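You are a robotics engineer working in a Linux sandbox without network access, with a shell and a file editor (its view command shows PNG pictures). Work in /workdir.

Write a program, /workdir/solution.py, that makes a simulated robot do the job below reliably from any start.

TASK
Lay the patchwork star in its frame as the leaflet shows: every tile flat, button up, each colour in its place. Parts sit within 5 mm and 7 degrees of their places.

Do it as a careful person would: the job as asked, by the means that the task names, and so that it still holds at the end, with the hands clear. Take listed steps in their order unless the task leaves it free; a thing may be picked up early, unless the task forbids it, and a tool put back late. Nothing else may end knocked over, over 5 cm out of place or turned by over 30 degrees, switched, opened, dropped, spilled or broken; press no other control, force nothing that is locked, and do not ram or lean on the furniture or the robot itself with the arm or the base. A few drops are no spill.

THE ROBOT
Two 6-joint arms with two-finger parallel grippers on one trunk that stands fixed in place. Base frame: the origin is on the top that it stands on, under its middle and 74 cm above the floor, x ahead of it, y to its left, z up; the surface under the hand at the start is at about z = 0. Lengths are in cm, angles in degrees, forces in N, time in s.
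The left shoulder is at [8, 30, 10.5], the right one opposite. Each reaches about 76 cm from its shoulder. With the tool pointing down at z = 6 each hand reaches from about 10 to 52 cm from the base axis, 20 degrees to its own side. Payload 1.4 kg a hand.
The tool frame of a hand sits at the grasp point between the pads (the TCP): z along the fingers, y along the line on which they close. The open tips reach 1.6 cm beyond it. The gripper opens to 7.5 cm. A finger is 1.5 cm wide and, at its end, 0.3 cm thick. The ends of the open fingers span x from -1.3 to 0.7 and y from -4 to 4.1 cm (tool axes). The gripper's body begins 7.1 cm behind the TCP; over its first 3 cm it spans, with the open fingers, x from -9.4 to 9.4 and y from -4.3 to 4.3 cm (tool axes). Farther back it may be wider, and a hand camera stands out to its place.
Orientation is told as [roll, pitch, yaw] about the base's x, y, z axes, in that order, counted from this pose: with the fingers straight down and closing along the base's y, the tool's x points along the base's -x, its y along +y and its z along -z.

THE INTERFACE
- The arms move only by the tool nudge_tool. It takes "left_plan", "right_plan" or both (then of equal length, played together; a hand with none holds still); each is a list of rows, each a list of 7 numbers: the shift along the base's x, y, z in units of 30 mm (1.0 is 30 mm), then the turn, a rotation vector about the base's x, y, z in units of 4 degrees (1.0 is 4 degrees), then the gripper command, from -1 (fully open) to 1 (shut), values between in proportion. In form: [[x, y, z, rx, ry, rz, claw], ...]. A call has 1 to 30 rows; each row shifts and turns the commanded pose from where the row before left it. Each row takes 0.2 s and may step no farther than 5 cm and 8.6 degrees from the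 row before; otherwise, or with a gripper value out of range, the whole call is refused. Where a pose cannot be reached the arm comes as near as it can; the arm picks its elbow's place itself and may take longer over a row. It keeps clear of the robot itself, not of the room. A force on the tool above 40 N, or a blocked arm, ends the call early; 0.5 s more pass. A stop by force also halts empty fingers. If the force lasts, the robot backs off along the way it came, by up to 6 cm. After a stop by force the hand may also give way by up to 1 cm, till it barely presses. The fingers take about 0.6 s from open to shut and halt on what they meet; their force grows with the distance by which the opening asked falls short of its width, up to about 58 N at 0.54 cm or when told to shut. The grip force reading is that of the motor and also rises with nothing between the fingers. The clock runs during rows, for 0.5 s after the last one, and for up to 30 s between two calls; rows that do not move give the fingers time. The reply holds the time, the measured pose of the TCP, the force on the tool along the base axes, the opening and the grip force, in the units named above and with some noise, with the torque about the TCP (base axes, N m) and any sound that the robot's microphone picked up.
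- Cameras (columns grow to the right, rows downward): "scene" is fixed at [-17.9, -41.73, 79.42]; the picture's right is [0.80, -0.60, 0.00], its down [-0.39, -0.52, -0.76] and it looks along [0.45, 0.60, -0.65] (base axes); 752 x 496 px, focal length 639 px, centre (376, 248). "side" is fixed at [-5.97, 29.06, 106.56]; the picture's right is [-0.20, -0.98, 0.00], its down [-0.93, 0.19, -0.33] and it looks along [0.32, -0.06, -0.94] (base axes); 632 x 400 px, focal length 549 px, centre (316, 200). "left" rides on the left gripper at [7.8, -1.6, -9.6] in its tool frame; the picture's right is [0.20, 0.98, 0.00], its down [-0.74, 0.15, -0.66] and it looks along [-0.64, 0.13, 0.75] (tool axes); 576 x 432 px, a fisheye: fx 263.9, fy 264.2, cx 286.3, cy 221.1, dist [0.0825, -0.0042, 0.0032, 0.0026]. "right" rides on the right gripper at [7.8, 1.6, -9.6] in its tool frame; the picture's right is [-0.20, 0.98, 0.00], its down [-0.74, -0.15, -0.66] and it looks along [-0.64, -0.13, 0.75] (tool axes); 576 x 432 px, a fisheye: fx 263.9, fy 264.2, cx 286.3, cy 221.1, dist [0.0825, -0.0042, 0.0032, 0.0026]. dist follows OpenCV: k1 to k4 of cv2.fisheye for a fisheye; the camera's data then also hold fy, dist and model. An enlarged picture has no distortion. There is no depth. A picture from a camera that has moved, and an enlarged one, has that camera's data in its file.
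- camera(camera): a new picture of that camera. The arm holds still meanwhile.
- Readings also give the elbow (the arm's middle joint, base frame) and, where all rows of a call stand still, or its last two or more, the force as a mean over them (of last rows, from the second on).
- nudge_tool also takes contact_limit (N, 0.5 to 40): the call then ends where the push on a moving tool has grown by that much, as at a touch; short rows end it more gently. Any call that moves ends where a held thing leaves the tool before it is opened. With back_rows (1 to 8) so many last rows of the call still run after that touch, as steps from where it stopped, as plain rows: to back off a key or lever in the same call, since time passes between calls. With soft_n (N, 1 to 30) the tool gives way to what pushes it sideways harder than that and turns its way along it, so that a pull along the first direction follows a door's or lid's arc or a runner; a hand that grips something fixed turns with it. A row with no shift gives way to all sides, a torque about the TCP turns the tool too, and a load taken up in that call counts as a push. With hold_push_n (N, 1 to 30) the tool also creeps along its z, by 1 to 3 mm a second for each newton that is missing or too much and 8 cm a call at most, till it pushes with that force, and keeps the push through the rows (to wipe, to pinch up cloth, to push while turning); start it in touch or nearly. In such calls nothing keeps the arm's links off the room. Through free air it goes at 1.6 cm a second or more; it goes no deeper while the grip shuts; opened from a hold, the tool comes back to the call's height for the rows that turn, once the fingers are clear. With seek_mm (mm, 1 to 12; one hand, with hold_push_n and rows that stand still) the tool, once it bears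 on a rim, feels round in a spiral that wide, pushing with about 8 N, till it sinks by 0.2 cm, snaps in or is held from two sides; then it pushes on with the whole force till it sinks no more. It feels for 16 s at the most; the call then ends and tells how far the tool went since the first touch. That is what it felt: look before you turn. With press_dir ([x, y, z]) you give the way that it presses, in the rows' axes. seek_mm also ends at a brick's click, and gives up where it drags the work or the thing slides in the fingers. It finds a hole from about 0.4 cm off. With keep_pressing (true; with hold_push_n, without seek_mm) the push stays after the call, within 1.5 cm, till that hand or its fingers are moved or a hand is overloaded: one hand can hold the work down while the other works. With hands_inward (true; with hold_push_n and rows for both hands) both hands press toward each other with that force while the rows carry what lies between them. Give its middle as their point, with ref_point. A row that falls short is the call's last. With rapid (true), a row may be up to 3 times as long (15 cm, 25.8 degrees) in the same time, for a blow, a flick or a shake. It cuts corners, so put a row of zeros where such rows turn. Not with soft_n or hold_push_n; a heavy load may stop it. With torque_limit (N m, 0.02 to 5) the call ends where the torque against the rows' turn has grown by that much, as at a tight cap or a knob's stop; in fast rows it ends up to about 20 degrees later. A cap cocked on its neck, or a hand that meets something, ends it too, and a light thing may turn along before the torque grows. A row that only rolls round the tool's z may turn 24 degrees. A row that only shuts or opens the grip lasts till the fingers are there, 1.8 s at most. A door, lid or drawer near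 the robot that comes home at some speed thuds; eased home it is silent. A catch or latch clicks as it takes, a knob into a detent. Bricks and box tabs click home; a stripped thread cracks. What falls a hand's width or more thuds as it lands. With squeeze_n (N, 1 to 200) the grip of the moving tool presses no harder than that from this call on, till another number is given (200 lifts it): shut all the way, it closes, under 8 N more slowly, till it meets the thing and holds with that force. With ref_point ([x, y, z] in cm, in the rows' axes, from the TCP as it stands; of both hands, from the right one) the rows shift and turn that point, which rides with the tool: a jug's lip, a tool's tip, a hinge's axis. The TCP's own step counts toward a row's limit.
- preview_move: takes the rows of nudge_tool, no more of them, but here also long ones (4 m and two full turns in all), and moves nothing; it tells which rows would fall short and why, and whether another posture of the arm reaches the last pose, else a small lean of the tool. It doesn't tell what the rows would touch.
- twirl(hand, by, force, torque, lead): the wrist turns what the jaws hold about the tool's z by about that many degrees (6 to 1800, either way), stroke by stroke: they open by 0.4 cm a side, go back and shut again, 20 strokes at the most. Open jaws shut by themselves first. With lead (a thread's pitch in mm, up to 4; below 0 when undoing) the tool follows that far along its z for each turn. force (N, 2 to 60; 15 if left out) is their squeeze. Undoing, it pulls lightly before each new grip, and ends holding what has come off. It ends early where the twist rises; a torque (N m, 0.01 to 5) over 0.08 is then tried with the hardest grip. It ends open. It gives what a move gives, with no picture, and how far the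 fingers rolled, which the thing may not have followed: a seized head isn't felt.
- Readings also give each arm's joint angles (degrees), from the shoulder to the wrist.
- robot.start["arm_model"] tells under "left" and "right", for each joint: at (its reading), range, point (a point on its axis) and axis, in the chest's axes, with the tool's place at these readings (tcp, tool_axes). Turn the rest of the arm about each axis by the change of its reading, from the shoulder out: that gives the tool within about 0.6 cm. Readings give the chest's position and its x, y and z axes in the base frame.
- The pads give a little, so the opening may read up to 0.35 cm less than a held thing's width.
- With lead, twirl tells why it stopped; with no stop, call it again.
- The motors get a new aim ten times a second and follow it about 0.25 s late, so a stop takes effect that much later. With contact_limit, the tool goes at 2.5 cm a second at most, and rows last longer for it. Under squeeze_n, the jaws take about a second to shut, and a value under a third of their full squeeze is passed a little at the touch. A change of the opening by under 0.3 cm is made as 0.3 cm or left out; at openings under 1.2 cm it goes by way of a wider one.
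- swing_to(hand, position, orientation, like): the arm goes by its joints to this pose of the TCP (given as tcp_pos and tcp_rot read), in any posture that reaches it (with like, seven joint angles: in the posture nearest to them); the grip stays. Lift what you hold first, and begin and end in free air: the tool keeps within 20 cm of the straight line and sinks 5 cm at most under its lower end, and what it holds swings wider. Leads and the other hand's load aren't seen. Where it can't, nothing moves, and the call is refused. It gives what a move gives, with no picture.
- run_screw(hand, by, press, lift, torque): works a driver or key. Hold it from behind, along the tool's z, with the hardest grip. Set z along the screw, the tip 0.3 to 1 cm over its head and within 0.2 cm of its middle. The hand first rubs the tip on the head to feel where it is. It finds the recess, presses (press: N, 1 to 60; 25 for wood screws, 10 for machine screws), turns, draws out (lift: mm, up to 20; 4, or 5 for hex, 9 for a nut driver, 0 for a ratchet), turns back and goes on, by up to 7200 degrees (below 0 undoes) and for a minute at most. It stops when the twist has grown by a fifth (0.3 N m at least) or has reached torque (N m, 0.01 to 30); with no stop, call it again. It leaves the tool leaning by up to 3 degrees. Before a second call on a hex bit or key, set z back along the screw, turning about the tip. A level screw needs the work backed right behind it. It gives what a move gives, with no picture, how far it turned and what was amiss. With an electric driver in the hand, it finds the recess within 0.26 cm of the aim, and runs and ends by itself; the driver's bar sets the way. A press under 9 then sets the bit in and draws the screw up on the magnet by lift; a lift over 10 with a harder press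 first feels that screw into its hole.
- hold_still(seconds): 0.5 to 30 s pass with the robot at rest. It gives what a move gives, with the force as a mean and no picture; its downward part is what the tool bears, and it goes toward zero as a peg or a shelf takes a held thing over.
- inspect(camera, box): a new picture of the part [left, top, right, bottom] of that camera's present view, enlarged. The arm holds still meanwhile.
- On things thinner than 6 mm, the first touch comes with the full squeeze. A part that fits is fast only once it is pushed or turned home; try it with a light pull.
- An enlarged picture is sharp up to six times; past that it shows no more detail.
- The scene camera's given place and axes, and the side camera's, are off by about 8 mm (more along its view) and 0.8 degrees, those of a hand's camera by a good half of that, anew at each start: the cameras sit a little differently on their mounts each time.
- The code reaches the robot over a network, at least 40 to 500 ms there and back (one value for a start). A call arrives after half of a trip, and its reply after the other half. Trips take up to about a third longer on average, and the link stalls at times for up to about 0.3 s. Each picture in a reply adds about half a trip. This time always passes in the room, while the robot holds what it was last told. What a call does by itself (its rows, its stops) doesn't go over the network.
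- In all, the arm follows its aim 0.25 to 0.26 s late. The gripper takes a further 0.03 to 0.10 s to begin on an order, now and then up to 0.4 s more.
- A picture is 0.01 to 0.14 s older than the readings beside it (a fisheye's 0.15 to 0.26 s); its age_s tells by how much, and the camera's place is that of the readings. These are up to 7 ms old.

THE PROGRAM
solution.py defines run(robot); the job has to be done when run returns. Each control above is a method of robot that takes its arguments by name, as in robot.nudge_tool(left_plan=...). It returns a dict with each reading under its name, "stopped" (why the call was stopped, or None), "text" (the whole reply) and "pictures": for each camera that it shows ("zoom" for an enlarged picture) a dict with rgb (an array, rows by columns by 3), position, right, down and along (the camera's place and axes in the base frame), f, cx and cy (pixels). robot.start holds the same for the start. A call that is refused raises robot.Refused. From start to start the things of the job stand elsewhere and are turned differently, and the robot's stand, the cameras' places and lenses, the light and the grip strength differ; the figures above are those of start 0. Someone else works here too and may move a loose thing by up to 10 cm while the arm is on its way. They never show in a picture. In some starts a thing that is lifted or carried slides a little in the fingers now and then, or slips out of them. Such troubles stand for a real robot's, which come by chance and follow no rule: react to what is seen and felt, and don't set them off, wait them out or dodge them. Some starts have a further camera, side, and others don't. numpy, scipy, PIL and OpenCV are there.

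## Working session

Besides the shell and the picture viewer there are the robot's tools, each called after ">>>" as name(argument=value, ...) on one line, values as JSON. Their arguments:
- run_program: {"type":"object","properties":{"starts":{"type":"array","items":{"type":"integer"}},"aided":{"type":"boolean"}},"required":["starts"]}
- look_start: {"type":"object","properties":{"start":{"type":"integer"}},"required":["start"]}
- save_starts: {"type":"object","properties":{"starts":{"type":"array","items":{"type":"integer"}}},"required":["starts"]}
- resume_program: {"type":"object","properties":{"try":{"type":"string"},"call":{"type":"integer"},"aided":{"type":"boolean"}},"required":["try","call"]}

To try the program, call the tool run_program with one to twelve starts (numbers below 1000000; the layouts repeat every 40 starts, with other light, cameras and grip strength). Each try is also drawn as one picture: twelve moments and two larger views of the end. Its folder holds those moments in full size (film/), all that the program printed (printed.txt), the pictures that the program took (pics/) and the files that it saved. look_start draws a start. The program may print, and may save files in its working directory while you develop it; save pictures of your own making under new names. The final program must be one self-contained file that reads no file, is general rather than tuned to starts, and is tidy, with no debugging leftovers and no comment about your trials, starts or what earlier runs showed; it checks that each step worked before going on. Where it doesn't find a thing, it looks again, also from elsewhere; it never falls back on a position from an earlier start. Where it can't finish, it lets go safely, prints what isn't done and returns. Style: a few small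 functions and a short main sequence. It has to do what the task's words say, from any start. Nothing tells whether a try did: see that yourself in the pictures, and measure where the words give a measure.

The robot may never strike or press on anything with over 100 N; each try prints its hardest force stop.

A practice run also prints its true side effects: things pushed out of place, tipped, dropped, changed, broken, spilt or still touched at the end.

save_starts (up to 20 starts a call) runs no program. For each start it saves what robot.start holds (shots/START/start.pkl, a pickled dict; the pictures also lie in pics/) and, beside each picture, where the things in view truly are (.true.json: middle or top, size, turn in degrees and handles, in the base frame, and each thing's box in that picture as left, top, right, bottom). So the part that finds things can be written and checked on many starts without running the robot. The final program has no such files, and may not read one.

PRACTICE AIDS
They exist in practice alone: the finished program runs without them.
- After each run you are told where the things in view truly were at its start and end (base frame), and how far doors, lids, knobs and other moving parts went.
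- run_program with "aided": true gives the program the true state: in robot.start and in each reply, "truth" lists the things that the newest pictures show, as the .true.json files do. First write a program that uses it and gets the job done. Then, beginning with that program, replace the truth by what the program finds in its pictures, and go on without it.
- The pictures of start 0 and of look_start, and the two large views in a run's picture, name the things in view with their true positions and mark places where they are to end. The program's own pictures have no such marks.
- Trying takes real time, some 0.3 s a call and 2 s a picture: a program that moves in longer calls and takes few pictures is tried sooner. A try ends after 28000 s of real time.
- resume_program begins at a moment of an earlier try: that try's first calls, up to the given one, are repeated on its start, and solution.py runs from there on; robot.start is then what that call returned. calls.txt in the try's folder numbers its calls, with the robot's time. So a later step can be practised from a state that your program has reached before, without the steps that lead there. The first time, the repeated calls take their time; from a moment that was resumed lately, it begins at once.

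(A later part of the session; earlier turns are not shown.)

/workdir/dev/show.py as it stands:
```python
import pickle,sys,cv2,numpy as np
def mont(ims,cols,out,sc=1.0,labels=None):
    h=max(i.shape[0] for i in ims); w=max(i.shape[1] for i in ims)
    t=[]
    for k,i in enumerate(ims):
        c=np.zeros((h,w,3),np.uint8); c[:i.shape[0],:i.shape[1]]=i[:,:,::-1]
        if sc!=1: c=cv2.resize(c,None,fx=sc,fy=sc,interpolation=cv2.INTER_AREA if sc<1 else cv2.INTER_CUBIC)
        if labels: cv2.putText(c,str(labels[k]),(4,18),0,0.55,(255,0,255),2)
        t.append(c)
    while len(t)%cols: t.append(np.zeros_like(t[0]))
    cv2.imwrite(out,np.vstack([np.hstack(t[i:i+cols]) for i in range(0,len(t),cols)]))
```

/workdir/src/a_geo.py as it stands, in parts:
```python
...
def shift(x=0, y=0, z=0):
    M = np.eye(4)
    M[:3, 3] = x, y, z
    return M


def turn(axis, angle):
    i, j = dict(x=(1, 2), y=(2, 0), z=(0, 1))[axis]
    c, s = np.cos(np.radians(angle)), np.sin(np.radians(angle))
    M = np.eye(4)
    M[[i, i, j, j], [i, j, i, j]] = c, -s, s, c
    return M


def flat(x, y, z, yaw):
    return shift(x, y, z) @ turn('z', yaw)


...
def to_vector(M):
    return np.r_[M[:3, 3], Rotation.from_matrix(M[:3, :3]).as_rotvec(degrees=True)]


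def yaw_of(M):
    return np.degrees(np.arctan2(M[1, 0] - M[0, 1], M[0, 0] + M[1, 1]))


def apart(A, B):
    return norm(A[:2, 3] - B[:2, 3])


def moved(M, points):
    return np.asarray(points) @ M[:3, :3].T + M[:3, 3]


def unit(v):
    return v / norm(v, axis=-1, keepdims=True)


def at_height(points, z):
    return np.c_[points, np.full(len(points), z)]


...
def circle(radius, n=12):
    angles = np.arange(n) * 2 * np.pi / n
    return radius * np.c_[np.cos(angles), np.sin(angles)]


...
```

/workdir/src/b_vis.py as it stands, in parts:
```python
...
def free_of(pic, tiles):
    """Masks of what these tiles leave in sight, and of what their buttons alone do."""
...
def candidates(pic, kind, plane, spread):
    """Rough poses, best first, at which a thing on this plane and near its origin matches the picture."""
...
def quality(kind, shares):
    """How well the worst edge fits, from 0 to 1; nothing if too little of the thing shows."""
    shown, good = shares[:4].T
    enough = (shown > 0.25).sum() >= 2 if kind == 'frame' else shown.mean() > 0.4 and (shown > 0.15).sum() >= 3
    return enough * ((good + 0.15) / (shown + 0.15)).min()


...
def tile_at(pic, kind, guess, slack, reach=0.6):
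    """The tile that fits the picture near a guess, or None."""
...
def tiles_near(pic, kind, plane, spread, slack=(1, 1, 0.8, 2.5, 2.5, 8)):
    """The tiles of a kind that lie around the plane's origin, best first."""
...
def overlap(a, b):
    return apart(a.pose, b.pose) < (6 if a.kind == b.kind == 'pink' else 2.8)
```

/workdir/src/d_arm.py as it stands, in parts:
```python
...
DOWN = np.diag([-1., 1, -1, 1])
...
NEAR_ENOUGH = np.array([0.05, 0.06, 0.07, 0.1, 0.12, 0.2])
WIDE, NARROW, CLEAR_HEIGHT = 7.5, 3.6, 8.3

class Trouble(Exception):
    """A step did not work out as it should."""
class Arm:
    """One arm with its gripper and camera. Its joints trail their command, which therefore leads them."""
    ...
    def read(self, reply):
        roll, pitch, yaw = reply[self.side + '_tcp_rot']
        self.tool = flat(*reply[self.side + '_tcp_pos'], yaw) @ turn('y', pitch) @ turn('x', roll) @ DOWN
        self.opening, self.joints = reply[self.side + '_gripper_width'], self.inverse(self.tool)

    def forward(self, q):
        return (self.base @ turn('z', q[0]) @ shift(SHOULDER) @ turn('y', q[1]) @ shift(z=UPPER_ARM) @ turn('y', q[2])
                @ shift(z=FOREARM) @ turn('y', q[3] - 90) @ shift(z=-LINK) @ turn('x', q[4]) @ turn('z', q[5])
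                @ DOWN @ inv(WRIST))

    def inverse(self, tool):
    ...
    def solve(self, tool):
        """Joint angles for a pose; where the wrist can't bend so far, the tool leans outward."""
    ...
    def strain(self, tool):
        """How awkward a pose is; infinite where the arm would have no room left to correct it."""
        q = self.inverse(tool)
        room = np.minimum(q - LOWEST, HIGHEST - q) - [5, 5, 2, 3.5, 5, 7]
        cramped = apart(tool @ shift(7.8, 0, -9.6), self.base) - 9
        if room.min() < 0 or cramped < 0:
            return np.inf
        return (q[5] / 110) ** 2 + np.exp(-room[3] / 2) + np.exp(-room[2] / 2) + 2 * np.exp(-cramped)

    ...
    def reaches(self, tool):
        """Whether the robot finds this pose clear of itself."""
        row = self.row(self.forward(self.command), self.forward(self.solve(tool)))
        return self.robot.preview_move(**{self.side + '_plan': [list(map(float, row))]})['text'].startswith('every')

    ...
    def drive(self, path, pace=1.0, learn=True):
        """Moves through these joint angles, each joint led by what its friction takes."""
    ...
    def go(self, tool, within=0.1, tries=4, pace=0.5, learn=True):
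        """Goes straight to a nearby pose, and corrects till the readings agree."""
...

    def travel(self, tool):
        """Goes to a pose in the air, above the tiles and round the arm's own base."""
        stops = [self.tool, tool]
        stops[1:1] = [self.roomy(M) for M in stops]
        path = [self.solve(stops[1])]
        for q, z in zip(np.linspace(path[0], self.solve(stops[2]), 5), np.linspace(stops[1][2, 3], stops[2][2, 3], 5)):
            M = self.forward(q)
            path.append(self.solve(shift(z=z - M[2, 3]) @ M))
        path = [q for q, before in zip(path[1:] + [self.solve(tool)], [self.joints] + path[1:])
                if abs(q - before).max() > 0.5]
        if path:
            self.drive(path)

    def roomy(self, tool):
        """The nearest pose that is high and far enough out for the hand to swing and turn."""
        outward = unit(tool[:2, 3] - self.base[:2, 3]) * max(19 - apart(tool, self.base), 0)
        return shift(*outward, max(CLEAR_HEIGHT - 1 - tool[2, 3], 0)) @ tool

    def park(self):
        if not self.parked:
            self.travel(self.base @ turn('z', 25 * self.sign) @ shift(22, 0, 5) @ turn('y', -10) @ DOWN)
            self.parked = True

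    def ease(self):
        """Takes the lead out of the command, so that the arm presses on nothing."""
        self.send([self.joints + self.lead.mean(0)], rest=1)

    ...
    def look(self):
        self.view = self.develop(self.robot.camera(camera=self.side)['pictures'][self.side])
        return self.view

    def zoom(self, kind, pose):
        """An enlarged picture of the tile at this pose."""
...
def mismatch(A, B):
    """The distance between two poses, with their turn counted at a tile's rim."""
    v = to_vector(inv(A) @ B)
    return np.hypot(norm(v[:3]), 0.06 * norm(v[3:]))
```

```bash
cd /workdir/src; python - <<'EOF'
s=open('d_arm.py').read()
a=s.index("    def travel("); b=s.index("    def park(")
s=s[:a]+'''    def travel(self, tool):
        """Goes up, round the arm's own base on a level, and down to a pose in the air."""
        level = max(self.tool[2, 3], tool[2, 3], CLEAR_HEIGHT)
        out, back = (self.solve(self.roomy(M, level)) for M in (self.tool, tool))
        arc = [self.forward(q) for q in np.linspace(out, back, 2 + int(abs(back - out)[:3].max() / 15))]
        path = [self.joints]
        for M in [shift(z=level - M[2, 3]) @ M for M in [self.tool, *arc, tool]] + [tool]:
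            if mismatch(M, self.forward(path[-1])) > 0.4 and abs(self.solve(M) - path[-1]).max() > 0.8:
                path.append(self.solve(M))
        self.drive(path[1:] or [self.solve(tool)])

    def roomy(self, tool, level):
        """The nearest pose at this level that is far enough out for the hand to turn."""
        outward = unit(tool[:2, 3] - self.base[:2, 3]) * max(18 - apart(tool, self.base), 0)
        return shift(*outward, level - tool[2, 3]) @ tool

'''+s[b:]
s=s.replace("if room.min() < 0 or cramped < 0:","if room.min() < 0 or cramped < 0 or apart(tool, self.base) < 10:")
s=s.replace("WIDE, NARROW, CLEAR_HEIGHT = 7.5, 3.6, 8.3","WIDE, NARROW, CLEAR_HEIGHT = 7.5, 3.6, 8.0")
open('d_arm.py','w').write(s)
EOF
cat > e_task.py <<'EOF'

# ---------------------------------------------------------------- the table

LEANS, RELAY_COST, FARTHEST = (0, 8, 16, 24), 6.5, 51.5
GRIPS = [Record(cost=(lean / 10) ** 2,
                pose=flat(0, 0, 1.8 + 0.012 * lean, yaw) @ turn('y', -lean) @ DOWN @ shift(0.3, 0, -0.95))
         for lean in LEANS for yaw in range(0, 360, 15)]


class Table:
    """What is known of the frame, of the tiles laid in it and of the loose ones."""

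    def __init__(self, robot):
        self.arms = [Arm(robot, 'left'), Arm(robot, 'right')]
        self.frame, self.laid, self.loose = None, {}, []

    def use(self, arm):
        for other in self.arms:
            if other is not arm:
                other.park()
        return arm

    def open_slots(self, kind):
        return [slot for slot in SLOTS if slot[0] == kind and slot not in self.laid]

    def known(self, kind):
        return [tile for tile in self.loose if tile.kind == kind]

    def missing(self, kind):
        return len(self.open_slots(kind)) - len(self.known(kind))

    def look_over(self, spot):
        """A picture from high above a spot, by the nearer arm; None if that can't get there."""
        arm = min(self.arms, key=lambda a: apart(a.base, spot))
        x, y = spot[:2, 3] - arm.base[:2, 3]
        tool = arm.base @ turn('z', np.degrees(np.arctan2(y, x))) @ shift(np.clip(np.hypot(x, y), 18, 38), 0, 4.5) @ DOWN
        if self.use(arm).reaches(tool):
            arm.claw = -1
            arm.travel(tool)
            return arm.look()

    def see_frame(self, pic, slack=(1, 1, 0.8, 2, 2, 4)):
        """Finds the frame and the laid tiles in a picture; gives how well each of these tiles fits."""
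        riders = [(slot[0], pose) for slot, pose in self.laid.items()]

        def guesses():
            if self.frame is not None:
                yield self.frame
            yield from candidates(pic, 'frame', flat(*pic.pose[:2, 3], 0, 0) if self.frame is None else self.frame, 22)

        for guess in guesses():
            found = fit(pic, 'frame', guess, slack, 1.2, riders)
            found = fit(pic, 'frame', found.pose, slack, 0.35, riders)
            DEV_fit(pic, 'frame', guess, found, quality('frame', found.shares[0]))  # DEV
            if quality('frame', found.shares[0]) > 0.6:
                self.frame, fits = found.pose, {}
                for slot, pose, shares in zip(list(self.laid), found.riders, found.shares[1:]):
                    fits[slot] = quality(slot[0], shares)
                    if fits[slot] > 0.6:
                        self.laid[slot] = pose
                return fits
        raise Trouble('the frame is not to be seen')

    def note_tiles(self, pic, spot, kinds):
        """Adds the loose tiles that a picture shows around a spot."""
        laid = [Record(kind=slot[0], pose=self.frame @ pose) for slot, pose in self.laid.items()]
        for kind in kinds:
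            for tile in tiles_near(pic, kind, flat(*spot[:2, 3], 0.4, 0), 24):
                same = [other for other in self.loose if overlap(tile, other)]
                if (tile.pose[0, 3] < FARTHEST and all(other.score < tile.score for other in same)
                        and not any(other.kind == kind and apart(other.pose, tile.pose) < 1.5 for other in laid)):
                    self.loose = [other for other in self.loose if not overlap(tile, other)] + [tile]

    def find_frame(self):
        for x, y in product((32, 22, 40), (8, -8, 24, -24, 40, -40)):
            try:
                pic = self.look_over(shift(x, y))
                if pic:
                    return self.see_frame(pic)
            except Trouble:
                continue
        raise Trouble('the frame is not to be found')

    def search(self, kinds, near):
        """Looks over the table, from the spots near on outward, till no tile of these kinds is missing."""
        spots = [arm.base @ turn('z', angle * arm.sign) @ shift(radius)
                 for arm in self.arms for radius, angles in ((19, (-90, -45, 0, 45, 90)), (36, (-50, -25, 0, 30, 60)))
                 for angle in angles]
        spots = [spot for spot in spots if abs(spot[1, 3] - self.frame[1, 3]) < 52]
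        for spot in near + sorted(spots, key=lambda spot: min(apart(spot, other) for other in near)):
            pic = self.look_over(spot)
            if pic:
                self.note_tiles(pic, spot, [kind for kind in kinds if self.open_slots(kind)])
            DEV_log('search', spot[:2, 3], [self.missing(kind) for kind in kinds])  # DEV
            if all(self.missing(kind) <= 0 for kind in kinds):
                break


# ---------------------------------------------------------------- planning


def grip_costs(arms, poses):
    """For each arm and grip, how awkward it is to hold a tile at all of these poses."""
    return np.array([[max(arm.strain(pose @ grip.pose) for pose in poses) for grip in GRIPS] for arm in arms])


def slot_costs(table, slot):
    route = [table.frame @ SLOTS[slot] @ step for step in ROUTE[slot[0]]]
    return grip_costs(table.arms, [shift(z=1) @ route[0], route[-1]])


def ways_to_take(arms, kind, pose):
    """The poses that a lying tile can be taken to have, each with its costs."""
    turns = [pose @ turn('z', angle) for angle in range(0, 360, SYMMETRY[kind])]
    return turns, np.array([grip_costs(arms, [shift(z=0.3) @ M]) + [grip.cost for grip in GRIPS] for M in turns])


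def best_move(arms, turns, costs):
    way, arm, grip = np.unravel_index(np.argmin(costs), costs.shape)
    return Record(cost=costs.min(), arm=arms[arm], start=turns[way], grip=GRIPS[grip].pose)


def plan(table, kind):
    """Shares the open slots of a kind among its loose tiles, and gives the move to be made next."""
    tiles, slots = table.known(kind), table.open_slots(kind)
    ends = [slot_costs(table, slot) for slot in slots]
    starts = [ways_to_take(table.arms, kind, tile.pose) for tile in tiles]
    moves = [[best_move(table.arms, turns, costs + end) for end in ends] for turns, costs in starts]
    pairs = zip(*linear_sum_assignment([[min(move.cost, RELAY_COST) for move in row] for row in moves]))
    i, j = min(pairs, key=lambda p: (apart(tiles[p[0]].pose, table.frame) > 13, moves[p[0]][p[1]].cost))
    move = moves[i][j]
    move.tile, move.slot = tiles[i], slots[j]
    return move


# ---------------------------------------------------------------- handling tiles

HOVER = shift(z=4.6)


def check_hold(arm):
    if not 0.8 < arm.opening < 1.9:
        raise Trouble(f'the {arm.held.kind} tile is not held by its button')


def take(table, move):
    """Picks a tile up by its button. Gives False, with the tile noted anew, if it lies elsewhere."""
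    arm, kind = table.use(move.arm), move.tile.kind
    arm.claw = -1
    arm.travel(HOVER @ move.start @ move.grip)
    table.loose = [tile for tile in table.loose if tile is not move.tile]
    pic = arm.look()
    tile = tile_at(pic, kind, move.start, (1, 1, 0.8, 2.5, 2.5, 8), 0.8) or next(iter(tiles_near(pic, kind, move.start, 3)), None)
    if tile is None:
        raise Trouble(f'the {kind} tile is no longer where it lay')
    if not np.isfinite(arm.strain(tile.pose @ move.grip)) and mismatch(tile.pose, move.start) > 1.5:
        table.loose.append(tile)
        return False
    arm.claw = 1 - 2 * NARROW / WIDE
    arm.go(shift(z=2.5) @ tile.pose @ move.grip, tries=1)
    arm.go(shift(z=0.3) @ tile.pose @ move.grip, 0.25, tries=2)
    tile = tile_at(arm.zoom(kind, tile.pose), kind, tile.pose, (0.4, 0.4, 0.3, 1.5, 1.5, 3))
    if tile is None:
        raise Trouble(f'the {kind} tile is not under the fingers')
    arm.go(tile.pose @ move.grip, 0.12)
    arm.held = Record(kind=kind, pose=inv(arm.tool) @ tile.pose, source=tile.pose)
    arm.grip(0)
    check_hold(arm)
    arm.go(HOVER @ arm.tool, tries=1)
    check_hold(arm)
    return True


def see_held(arm, pic):
    """Finds how the tile sits in the fingers, and masks it."""
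    check_hold(arm)
    kind, guess = arm.held.kind, arm.tool @ arm.held.pose
    tile = (tile_at(pic, kind, guess, (0.2, 0.2, 0.2, 2, 2, 3), 0.4) or tile_at(pic, kind, guess, (0.5, 0.5, 0.5, 8, 8, 15), 1)
            or next(iter(tiles_near(pic, kind, guess, 1.5, (0.5, 0.5, 0.5, 8, 8, 8))), None))
    if tile is None:
        raise Trouble(f'the {kind} tile is not to be seen in the hand')
    pic.clear = free_of(pic, [(kind, tile.pose)])[0]
    return tile.pose


def sight(table, arm, slack):
    """Finds the frame and the held tile in one picture; looks closer if the tile has slid."""
    pic = arm.look()
    if mismatch(see_held(arm, pic), arm.tool @ arm.held.pose) > 0.25:
        arm.held.pose = inv(arm.tool) @ see_held(arm, arm.zoom(arm.held.kind, arm.tool @ arm.held.pose))
    table.see_frame(pic, slack)


def let_go(arm):
    arm.ease()
    arm.grip(2.8)
    arm.held = None
    arm.go(HOVER @ arm.tool, tries=1)


def lay(table, arm, slot):
    """Sets the held tile into its slot, and lets go once it lies flat there."""
    kind, route, near = slot[0], ROUTE[slot[0]], (0.3, 0.3, 0.15, 0.6, 0.6, 1)

    def tool(step, lift=0.):
        return table.frame @ shift(z=lift) @ SLOTS[slot] @ step @ inv(arm.held.pose)

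    above, low = 4 - route[0][2, 3], 1.2 if kind != 'pink' else 0.6
    for _ in range(4):
        arm.travel(tool(route[0], above))
        arm.held.pose = inv(arm.tool) @ see_held(arm, arm.zoom(kind, arm.tool @ arm.held.pose))
        sight(table, arm, (1, 1, 0.8, 2, 2, 4))
        if mismatch(arm.tool, arm.forward(arm.solve(tool(route[0], above)))) > 2.5:
            continue
        arm.go(tool(route[0], above - 1), 0.2, tries=2)
        arm.go(tool(route[0], low), 0.15, tries=3)
        sight(table, arm, near)
        arm.go(tool(route[0], low), 0.08)
        arm.go(tool(route[0]), 0.1, tries=2, pace=0.3)
        for step in route[1:]:
            arm.go(tool(step), 0.05, tries=2, pace=0.2, learn=False)
        sight(table, arm, near)
        pose = inv(table.frame) @ arm.tool @ arm.held.pose
        DEV_log('seat', slot, to_vector(inv(SLOTS[slot]) @ pose))  # DEV
        highest = moved(pose, at_height(SHAPE[kind], 0))[:, 2].max() - FLOOR
        if highest < 0.45 and apart(pose, SLOTS[slot]) < 0.35:
            let_go(arm)
            table.laid[slot] = flat(*pose[:2, 3], FLOOR, yaw_of(pose))
            fits = table.see_frame(arm.look())
            DEV_log('laid', slot, fits[slot], to_vector(inv(SLOTS[slot]) @ table.laid[slot]))  # DEV
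            return
        arm.go(tool(route[0], above), tries=1)
    raise Trouble(f'the {kind} tile does not go into its place')


def put_down(arm, pose):
    """Sets the held tile on a free spot."""
    arm.travel(HOVER @ pose @ inv(arm.held.pose))
    check_hold(arm)
    arm.go(shift(z=1.2) @ pose @ inv(arm.held.pose), 0.2, tries=2)
    arm.go(shift(z=-0.1) @ pose @ inv(arm.held.pose), 0.1, tries=2, learn=False)
    let_go(arm)


def clear_hands(table):
    """Puts back what is still held, and lifts the open hands."""
    for arm in table.arms:
        if arm.held and 0.8 < arm.opening < 1.9:
            table.loose.append(Record(kind=arm.held.kind, pose=arm.held.source, score=0.5))
            put_down(arm, arm.held.source)
        elif arm.held or arm.tool[2, 3] < 6:
            let_go(arm)


def lay_all(table, kind):
    """Lays all tiles of one kind, looking again after each mishap."""
    near, mishaps = [table.frame], 0
    while table.open_slots(kind):
        try:
            if table.missing(kind) > 0:
                table.search([kind], near)
            if not table.known(kind):
                raise Trouble(f'no {kind} tile is to be found')
            move = plan(table, kind)
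            DEV_log('plan', move.slot, move.arm.side, move.cost, to_vector(move.start)[[0, 1, 2, 5]], move.arm.inverse(move.start @ move.grip)[3:])  # DEV
            near = [move.start, table.frame]
            if not np.isfinite(move.cost):
                raise Trouble(f'a {kind} tile is out of reach')
            if take(table, move):
                lay(table, move.arm, move.slot)
        except Trouble as trouble:
            DEV_log('TROUBLE', trouble)  # DEV
            mishaps += 1
            clear_hands(table)
            if mishaps > 6:
                raise


def run(robot):
    table = Table(robot)
    try:
        table.find_frame()
        table.search(list(NOMINAL), [shift(y=side) @ table.frame for side in (27, -27)])
        for kind in NOMINAL:
            lay_all(table, kind)
    except Trouble as trouble:
        print(f'Not done: {trouble}. Still open:', [slot[0] for slot in SLOTS if slot not in table.laid])
    for arm in table.arms:
        arm.park()
EOF
cat > z_dev.py <<'EOF'

import pickle, time, traceback
DEBUG = {}
LOG = []; TXT = []; STATE = dict(npic=0, t=0, calls=0)
np.set_printoptions(suppress=True, linewidth=220, precision=2)
def DEV_log(*a):
    line = f"[{STATE['calls']} p{STATE['npic']-1} t{STATE['t']:.0f}] " + ' '.join(f'{x:.2f}' if isinstance(x, float) else str(x) for x in a)
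    TXT.append(line)
    if a[0] == 'TROUBLE': print(line)
def DEV_move(arm, reply):
    STATE['t'] = reply['time_s']
    extra = [k + ':' + str(v) for k, v in reply.items() if ' ' in k and not any(w in k for w in ('joint angles', 'chest', 'allow', 'mean force'))]
    if extra or reply['stopped']: DEV_log('EXTRA', reply['stopped'], extra)
    LOG.append(dict(what='move', call=STATE['calls'], side=arm.side, cmd=arm.command.copy(), q=arm.joints.copy(), tool=arm.tool, lead=arm.lead.copy(), opening=arm.opening, force=reply[arm.side + '_wrist_force'], text=reply['text'] if extra else ''))
def DEV_go(arm, tool):
    LOG.append(dict(what='go', call=STATE['calls'], side=arm.side, err=np.r_[arm.tool[:3, 3] - tool[:3, 3], to_vector(arm.tool @ inv(tool))[3:]]))
def DEV_pic(arm, data, pic):
    pic.index = STATE['npic']; STATE['npic'] += 1
    LOG.append(dict(what='pic', index=pic.index, call=STATE['calls'], side=arm.side, jpg=cv2.imencode('.jpg', data['rgb'], [1, 98, cv2.IMWRITE_JPEG_SAMPLING_FACTOR, cv2.IMWRITE_JPEG_SAMPLING_FACTOR_444])[1], data={k: v for k, v in data.items() if k != 'rgb'},
                    pose=pic.pose, tool=arm.tool, opening=arm.opening, balance=arm.balance, truth=STATE.get('truth')))
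def DEV_fit(pic, kind, guess, found, score):
    LOG.append(dict(what='fit', index=pic.index, kind=kind, guess=guess, pose=found.pose, riders=found.riders, shares=found.shares, score=score,
                    uv=np.float32(DEBUG['uv']), shown=DEBUG['seen'].shown, good=DEBUG['good']))
class Spy:
    def __init__(s, robot): s.r = robot
    def __getattr__(s, k):
        v = getattr(s.r, k)
        if k in ('start', 'Refused'): return v
        def f(**kw):
            STATE['calls'] += 1; rep = v(**kw)
            if 'truth' in rep: STATE['truth'] = rep['truth']
            return rep
        return f
_run = run
def run(robot):
    t0 = time.time()
    try: _run(Spy(robot))
    except Exception: TXT.append(traceback.format_exc()); print(TXT[-1])
    pickle.dump(LOG, open('log.pkl', 'wb')); open('log.txt', 'w').write('\n'.join(TXT) + '\n')
    print('real', int(time.time() - t0), 'pics', STATE['npic'])
EOF
cat > ../build.sh <<'EOF'
#!/bin/bash
cd /workdir/src
if [ "$1" = final ]; then cat [a-y]_*.py | grep -v '# DEV$' > ../solution.py; else cat [a-z]_*.py $2 > ../solution.py; fi
python -m py_compile ../solution.py && wc -l ../solution.py
EOF
chmod +x ../build.sh; cat > ../dev/only.py <<'EOF'
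_lay_all = lay_all
def lay_all(table, kind):
    if kind in ('yellow',): _lay_all(table, kind)
EOF
../build.sh dev ../dev/only.py
```

```text
873 ../solution.py
```

>>> run_program(starts=[6], aided=true)

```text
start 6: the program ran to its end; ended at 508 s after 268 calls; force stops 0; side effects: none; picture: runs/008_start6/film.png
truly, at the start (base frame, cm): patchwork frame middle [24.9, -1.3, 1.0], turned -89.0 degrees; pink centre tile middle [38.0, 25.0, 1.7], turned -87.0 degrees; red point tile middle [19.7, -21.4, 1.7], turned -177.0 degrees; red point tile middle [26.9, -36.6, 1.7], turned -94.0 degrees; red point tile middle [34.1, -29.0, 1.7], turned 2.0 degrees; red point tile middle [41.3, -21.4, 1.7], turned 88.0 degrees; blue point tile middle [19.7, -29.0, 1.7], turned -87.0 degrees; blue point tile middle [26.9, -21.4, 1.7], turned -4.0 degrees; blue point tile middle [34.1, -36.6, 1.7], turned 92.0 degrees; blue point tile middle [41.3, -29.0, 1.7], turned 178.0 degrees; white triangle tile middle [20.0, 31.0, 1.7], turned -87.0 degrees; white triangle tile middle [4.3, 16.1, 1.2], turned 80.0 degrees; white triangle tile middle [27.5, 31.0, 1.7], turned -88.0 degrees; white triangle tile middle [24.0, 20.4, 1.7], turned -1.0 degrees; yellow corner tile middle [19.7, -36.6, 1.7], turned -87.0 degrees; yellow corner tile middle [26.9, -29.0, 1.7], turned -94.0 degrees
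truly, at the end (base frame, cm): patchwork frame middle [24.9, -1.3, 1.0], turned -89.0 degrees; pink centre tile middle [38.0, 25.0, 1.7], turned -87.0 degrees; red point tile middle [19.7, -21.4, 1.7], turned -177.0 degrees; red point tile middle [26.9, -36.6, 1.7], turned -94.0 degrees; red point tile middle [34.1, -29.0, 1.7], turned 2.0 degrees; red point tile middle [41.3, -21.4, 1.7], turned 88.0 degrees; blue point tile middle [19.7, -29.0, 1.7], turned -87.0 degrees; blue point tile middle [26.9, -21.4, 1.7], turned -4.0 degrees; blue point tile middle [34.1, -36.6, 1.7], turned 92.0 degrees; blue point tile middle [41.3, -29.0, 1.7], turned 178.0 degrees; white triangle tile middle [20.0, 31.0, 1.7], turned -87.0 degrees; white triangle tile middle [4.3, 16.1, 1.2], turned 80.0 degrees; white triangle tile middle [27.5, 31.0, 1.7], turned -88.0 degrees; white triangle tile middle [24.0, 20.4, 1.7], turned -1.0 degrees; yellow corner tile middle [19.7, -36.6, 1.7], turned -87.0 degrees; yellow corner tile middle [26.6, -29.0, 1.7], turned -92.0 degrees
[127 p39 t244] TROUBLE the frame is not to be seen
[146 p44 t280] TROUBLE the yellow tile is not to be seen in the hand
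[165 p49 t315] TROUBLE the yellow tile is not to be seen in the hand
[184 p54 t351] TROUBLE the yellow tile is not to be seen in the hand
[203 p59 t387] TROUBLE the frame is not to be seen
[222 p64 t423] TROUBLE the yellow tile is not to be seen in the hand
[259 p73 t485] TROUBLE the frame is not to be seen
Not done: the frame is not to be seen. Still open: ['yellow', 'yellow', 'yellow', 'white', 'white', 'white', 'white', 'red', 'red', 'red', 'red', 'blue', 'blue', 'blue', 'blue', 'pink']
real 799 pics 74
```

```bash
cd /workdir; cat runs/008_start6/log.txt | cut -c1-200; cat > dev/view.py <<'EOF'
import sys,glob,pickle,cv2,numpy as np
from show import mont
def load(run): return pickle.load(open(glob.glob(f'/workdir/runs/{run}*/log.pkl')[0],'rb'))
def draw(L,i,best=True):
    p=[l for l in L if l['what']=='pic' and l['index']==i][0]; im=cv2.imdecode(p['jpg'],1); lab=f"{i}{p['side'][0]}"
    F=[l for l in L if l['what']=='fit' and l['index']==i]
    keep=[f for f in F if f['score']>0.55]+[f for k,f in enumerate(F) if f['score']<=0.55 and f['kind'] not in [g['kind'] for g in F[:k]] and len(F)<16]
    for f in keep:
        for q,s,g in zip(f['uv'],f['shown'],f['good']):
            if abs(q).max()<3000: cv2.circle(im,tuple(np.int32(q*16)),14,(0,255,0) if g else (255,0,0) if s else (0,0,255),-1,cv2.LINE_AA,4)
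        lab+=' %s%.2f'%(f['kind'][0],f['score'])
    return im,lab[:56]
if __name__=='__main__':
    L=load(sys.argv[1]); idx=[j for a in sys.argv[2].split(',') for j in (range(int(a.split('-')[0]),int(a.split('-')[-1])+1))]
    R=[draw(L,i) for i in idx]; cols=int(sys.argv[3]) if len(sys.argv)>3 else 3
    mont([r[0] for r in R],cols,'/workdir/out/a.png',float(sys.argv[4]) if len(sys.argv)>4 else 1,[r[1] for r in R])
EOF
cd dev; python view.py 008 0-15 4 0.8
```

```text
[12 p4 t30] search [25.16 25.89] [4, 1, 4, 4, 0]
[16 p5 t39] search [ 25.16 -28.11] [0, 1, 0, 1, 0]
[19 p6 t44] search [ 25. -30.] [0, 1, 0, 0, 0]
[23 p7 t53] search [25. 30.] [0, 1, 0, 0, 0]
[26 p8 t59] search [19.44 16.56] [0, 1, 0, 0, 0]
[30 p9 t71] search [ 19.44 -16.56] [0, 1, 0, 0, 0]
[33 p10 t79] search [ 19.44 -43.44] [0, 1, 0, 0, 0]
[36 p11 t87] search [ 42. -30.] [0, 1, 0, 0, 0]
[40 p12 t98] search [42. 30.] [0, 1, 0, 0, 0]
[43 p13 t103] search [38.63 14.79] [0, 1, 0, 0, 0]
[46 p14 t111] search [19.44 43.44] [0, 0, 0, 0, 0]
[46 p14 t111] plan ('yellow', 1) right 0.01 [ 41.48 -36.64   0.54  -2.18] [-13.88  -0.26  -6.04]
[77 p22 t166] seat ('yellow', 1) [-0.28 -0.08  0.43  1.08 -0.12  0.04]
[97 p29 t193] seat ('yellow', 1) [-0.26 -0.18  0.42  0.84  0.    0.08]
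[101 p30 t199] laid ('yellow', 1) 0.78 [-0.04 -0.24  0.    0.    0.   -0.53]
[101 p30 t199] plan ('yellow', 2) right 0.06 [ 26.74 -29.79   0.15  85.41] [-23.24  -1.38 -17.97]
[127 p39 t244] TROUBLE the frame is not to be seen
[134 p39 t261] plan ('yellow', 2) right 0.06 [ 26.96 -29.03   0.35  86.01] [-24.1   -0.43 -18.47]
[146 p44 t280] TROUBLE the yellow tile is not to be seen in the hand
[153 p44 t297] plan ('yellow', 2) right 0.07 [ 26.64 -29.01   0.35  86.48] [-24.09  -0.31 -18.02]
[165 p49 t315] TROUBLE the yellow tile is not to be seen in the hand
[172 p49 t332] plan ('yellow', 2) right 0.07 [ 26.58 -29.09   0.38  86.62] [-23.95  -0.3  -17.72]
[184 p54 t351] TROUBLE the yellow tile is not to be seen in the hand
[191 p54 t368] plan ('yellow', 2) right 0.08 [ 26.54 -29.08   0.41  87.18] [-23.89  -0.35 -17.3 ]
[203 p59 t387] TROUBLE the frame is not to be seen
[210 p59 t404] plan ('yellow', 2) right 0.07 [ 26.62 -29.09   0.4   87.3 ] [-23.99  -0.35 -17.19]
[222 p64 t423] TROUBLE the yellow tile is not to be seen in the hand
[230 p64 t441] plan ('yellow', 2) right 0.07 [ 26.7  -29.08   0.36  87.57] [-24.03  -0.35 -16.98]
[259 p73 t485] TROUBLE the frame is not to be seen
```

View /workdir/out/a.png

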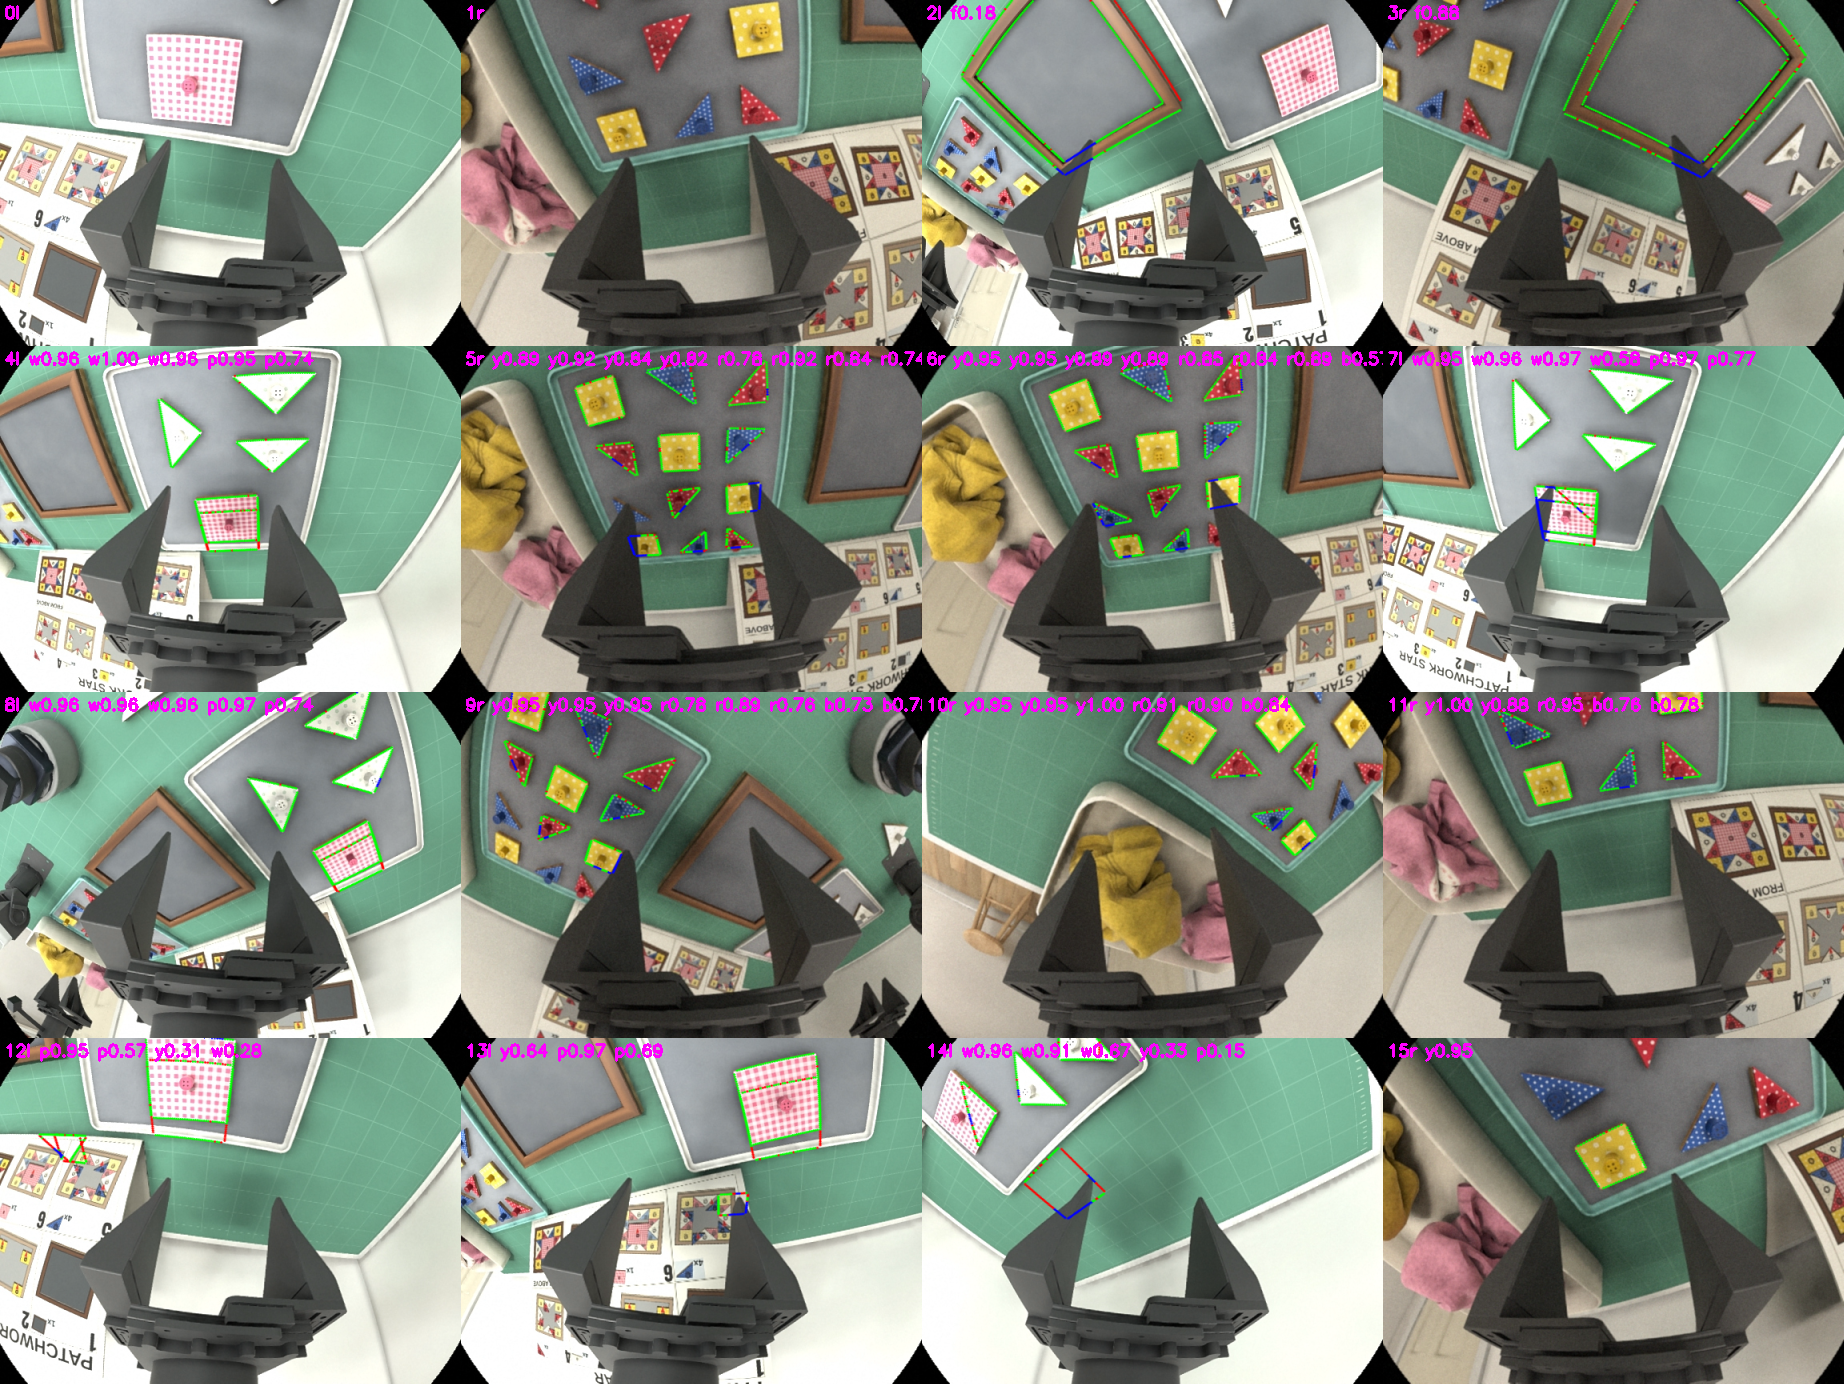

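```bash
cd /workdir/dev; python view.py 008 16-22,30,35,38,39,44 4 0.85
```

```text
(no output)
```

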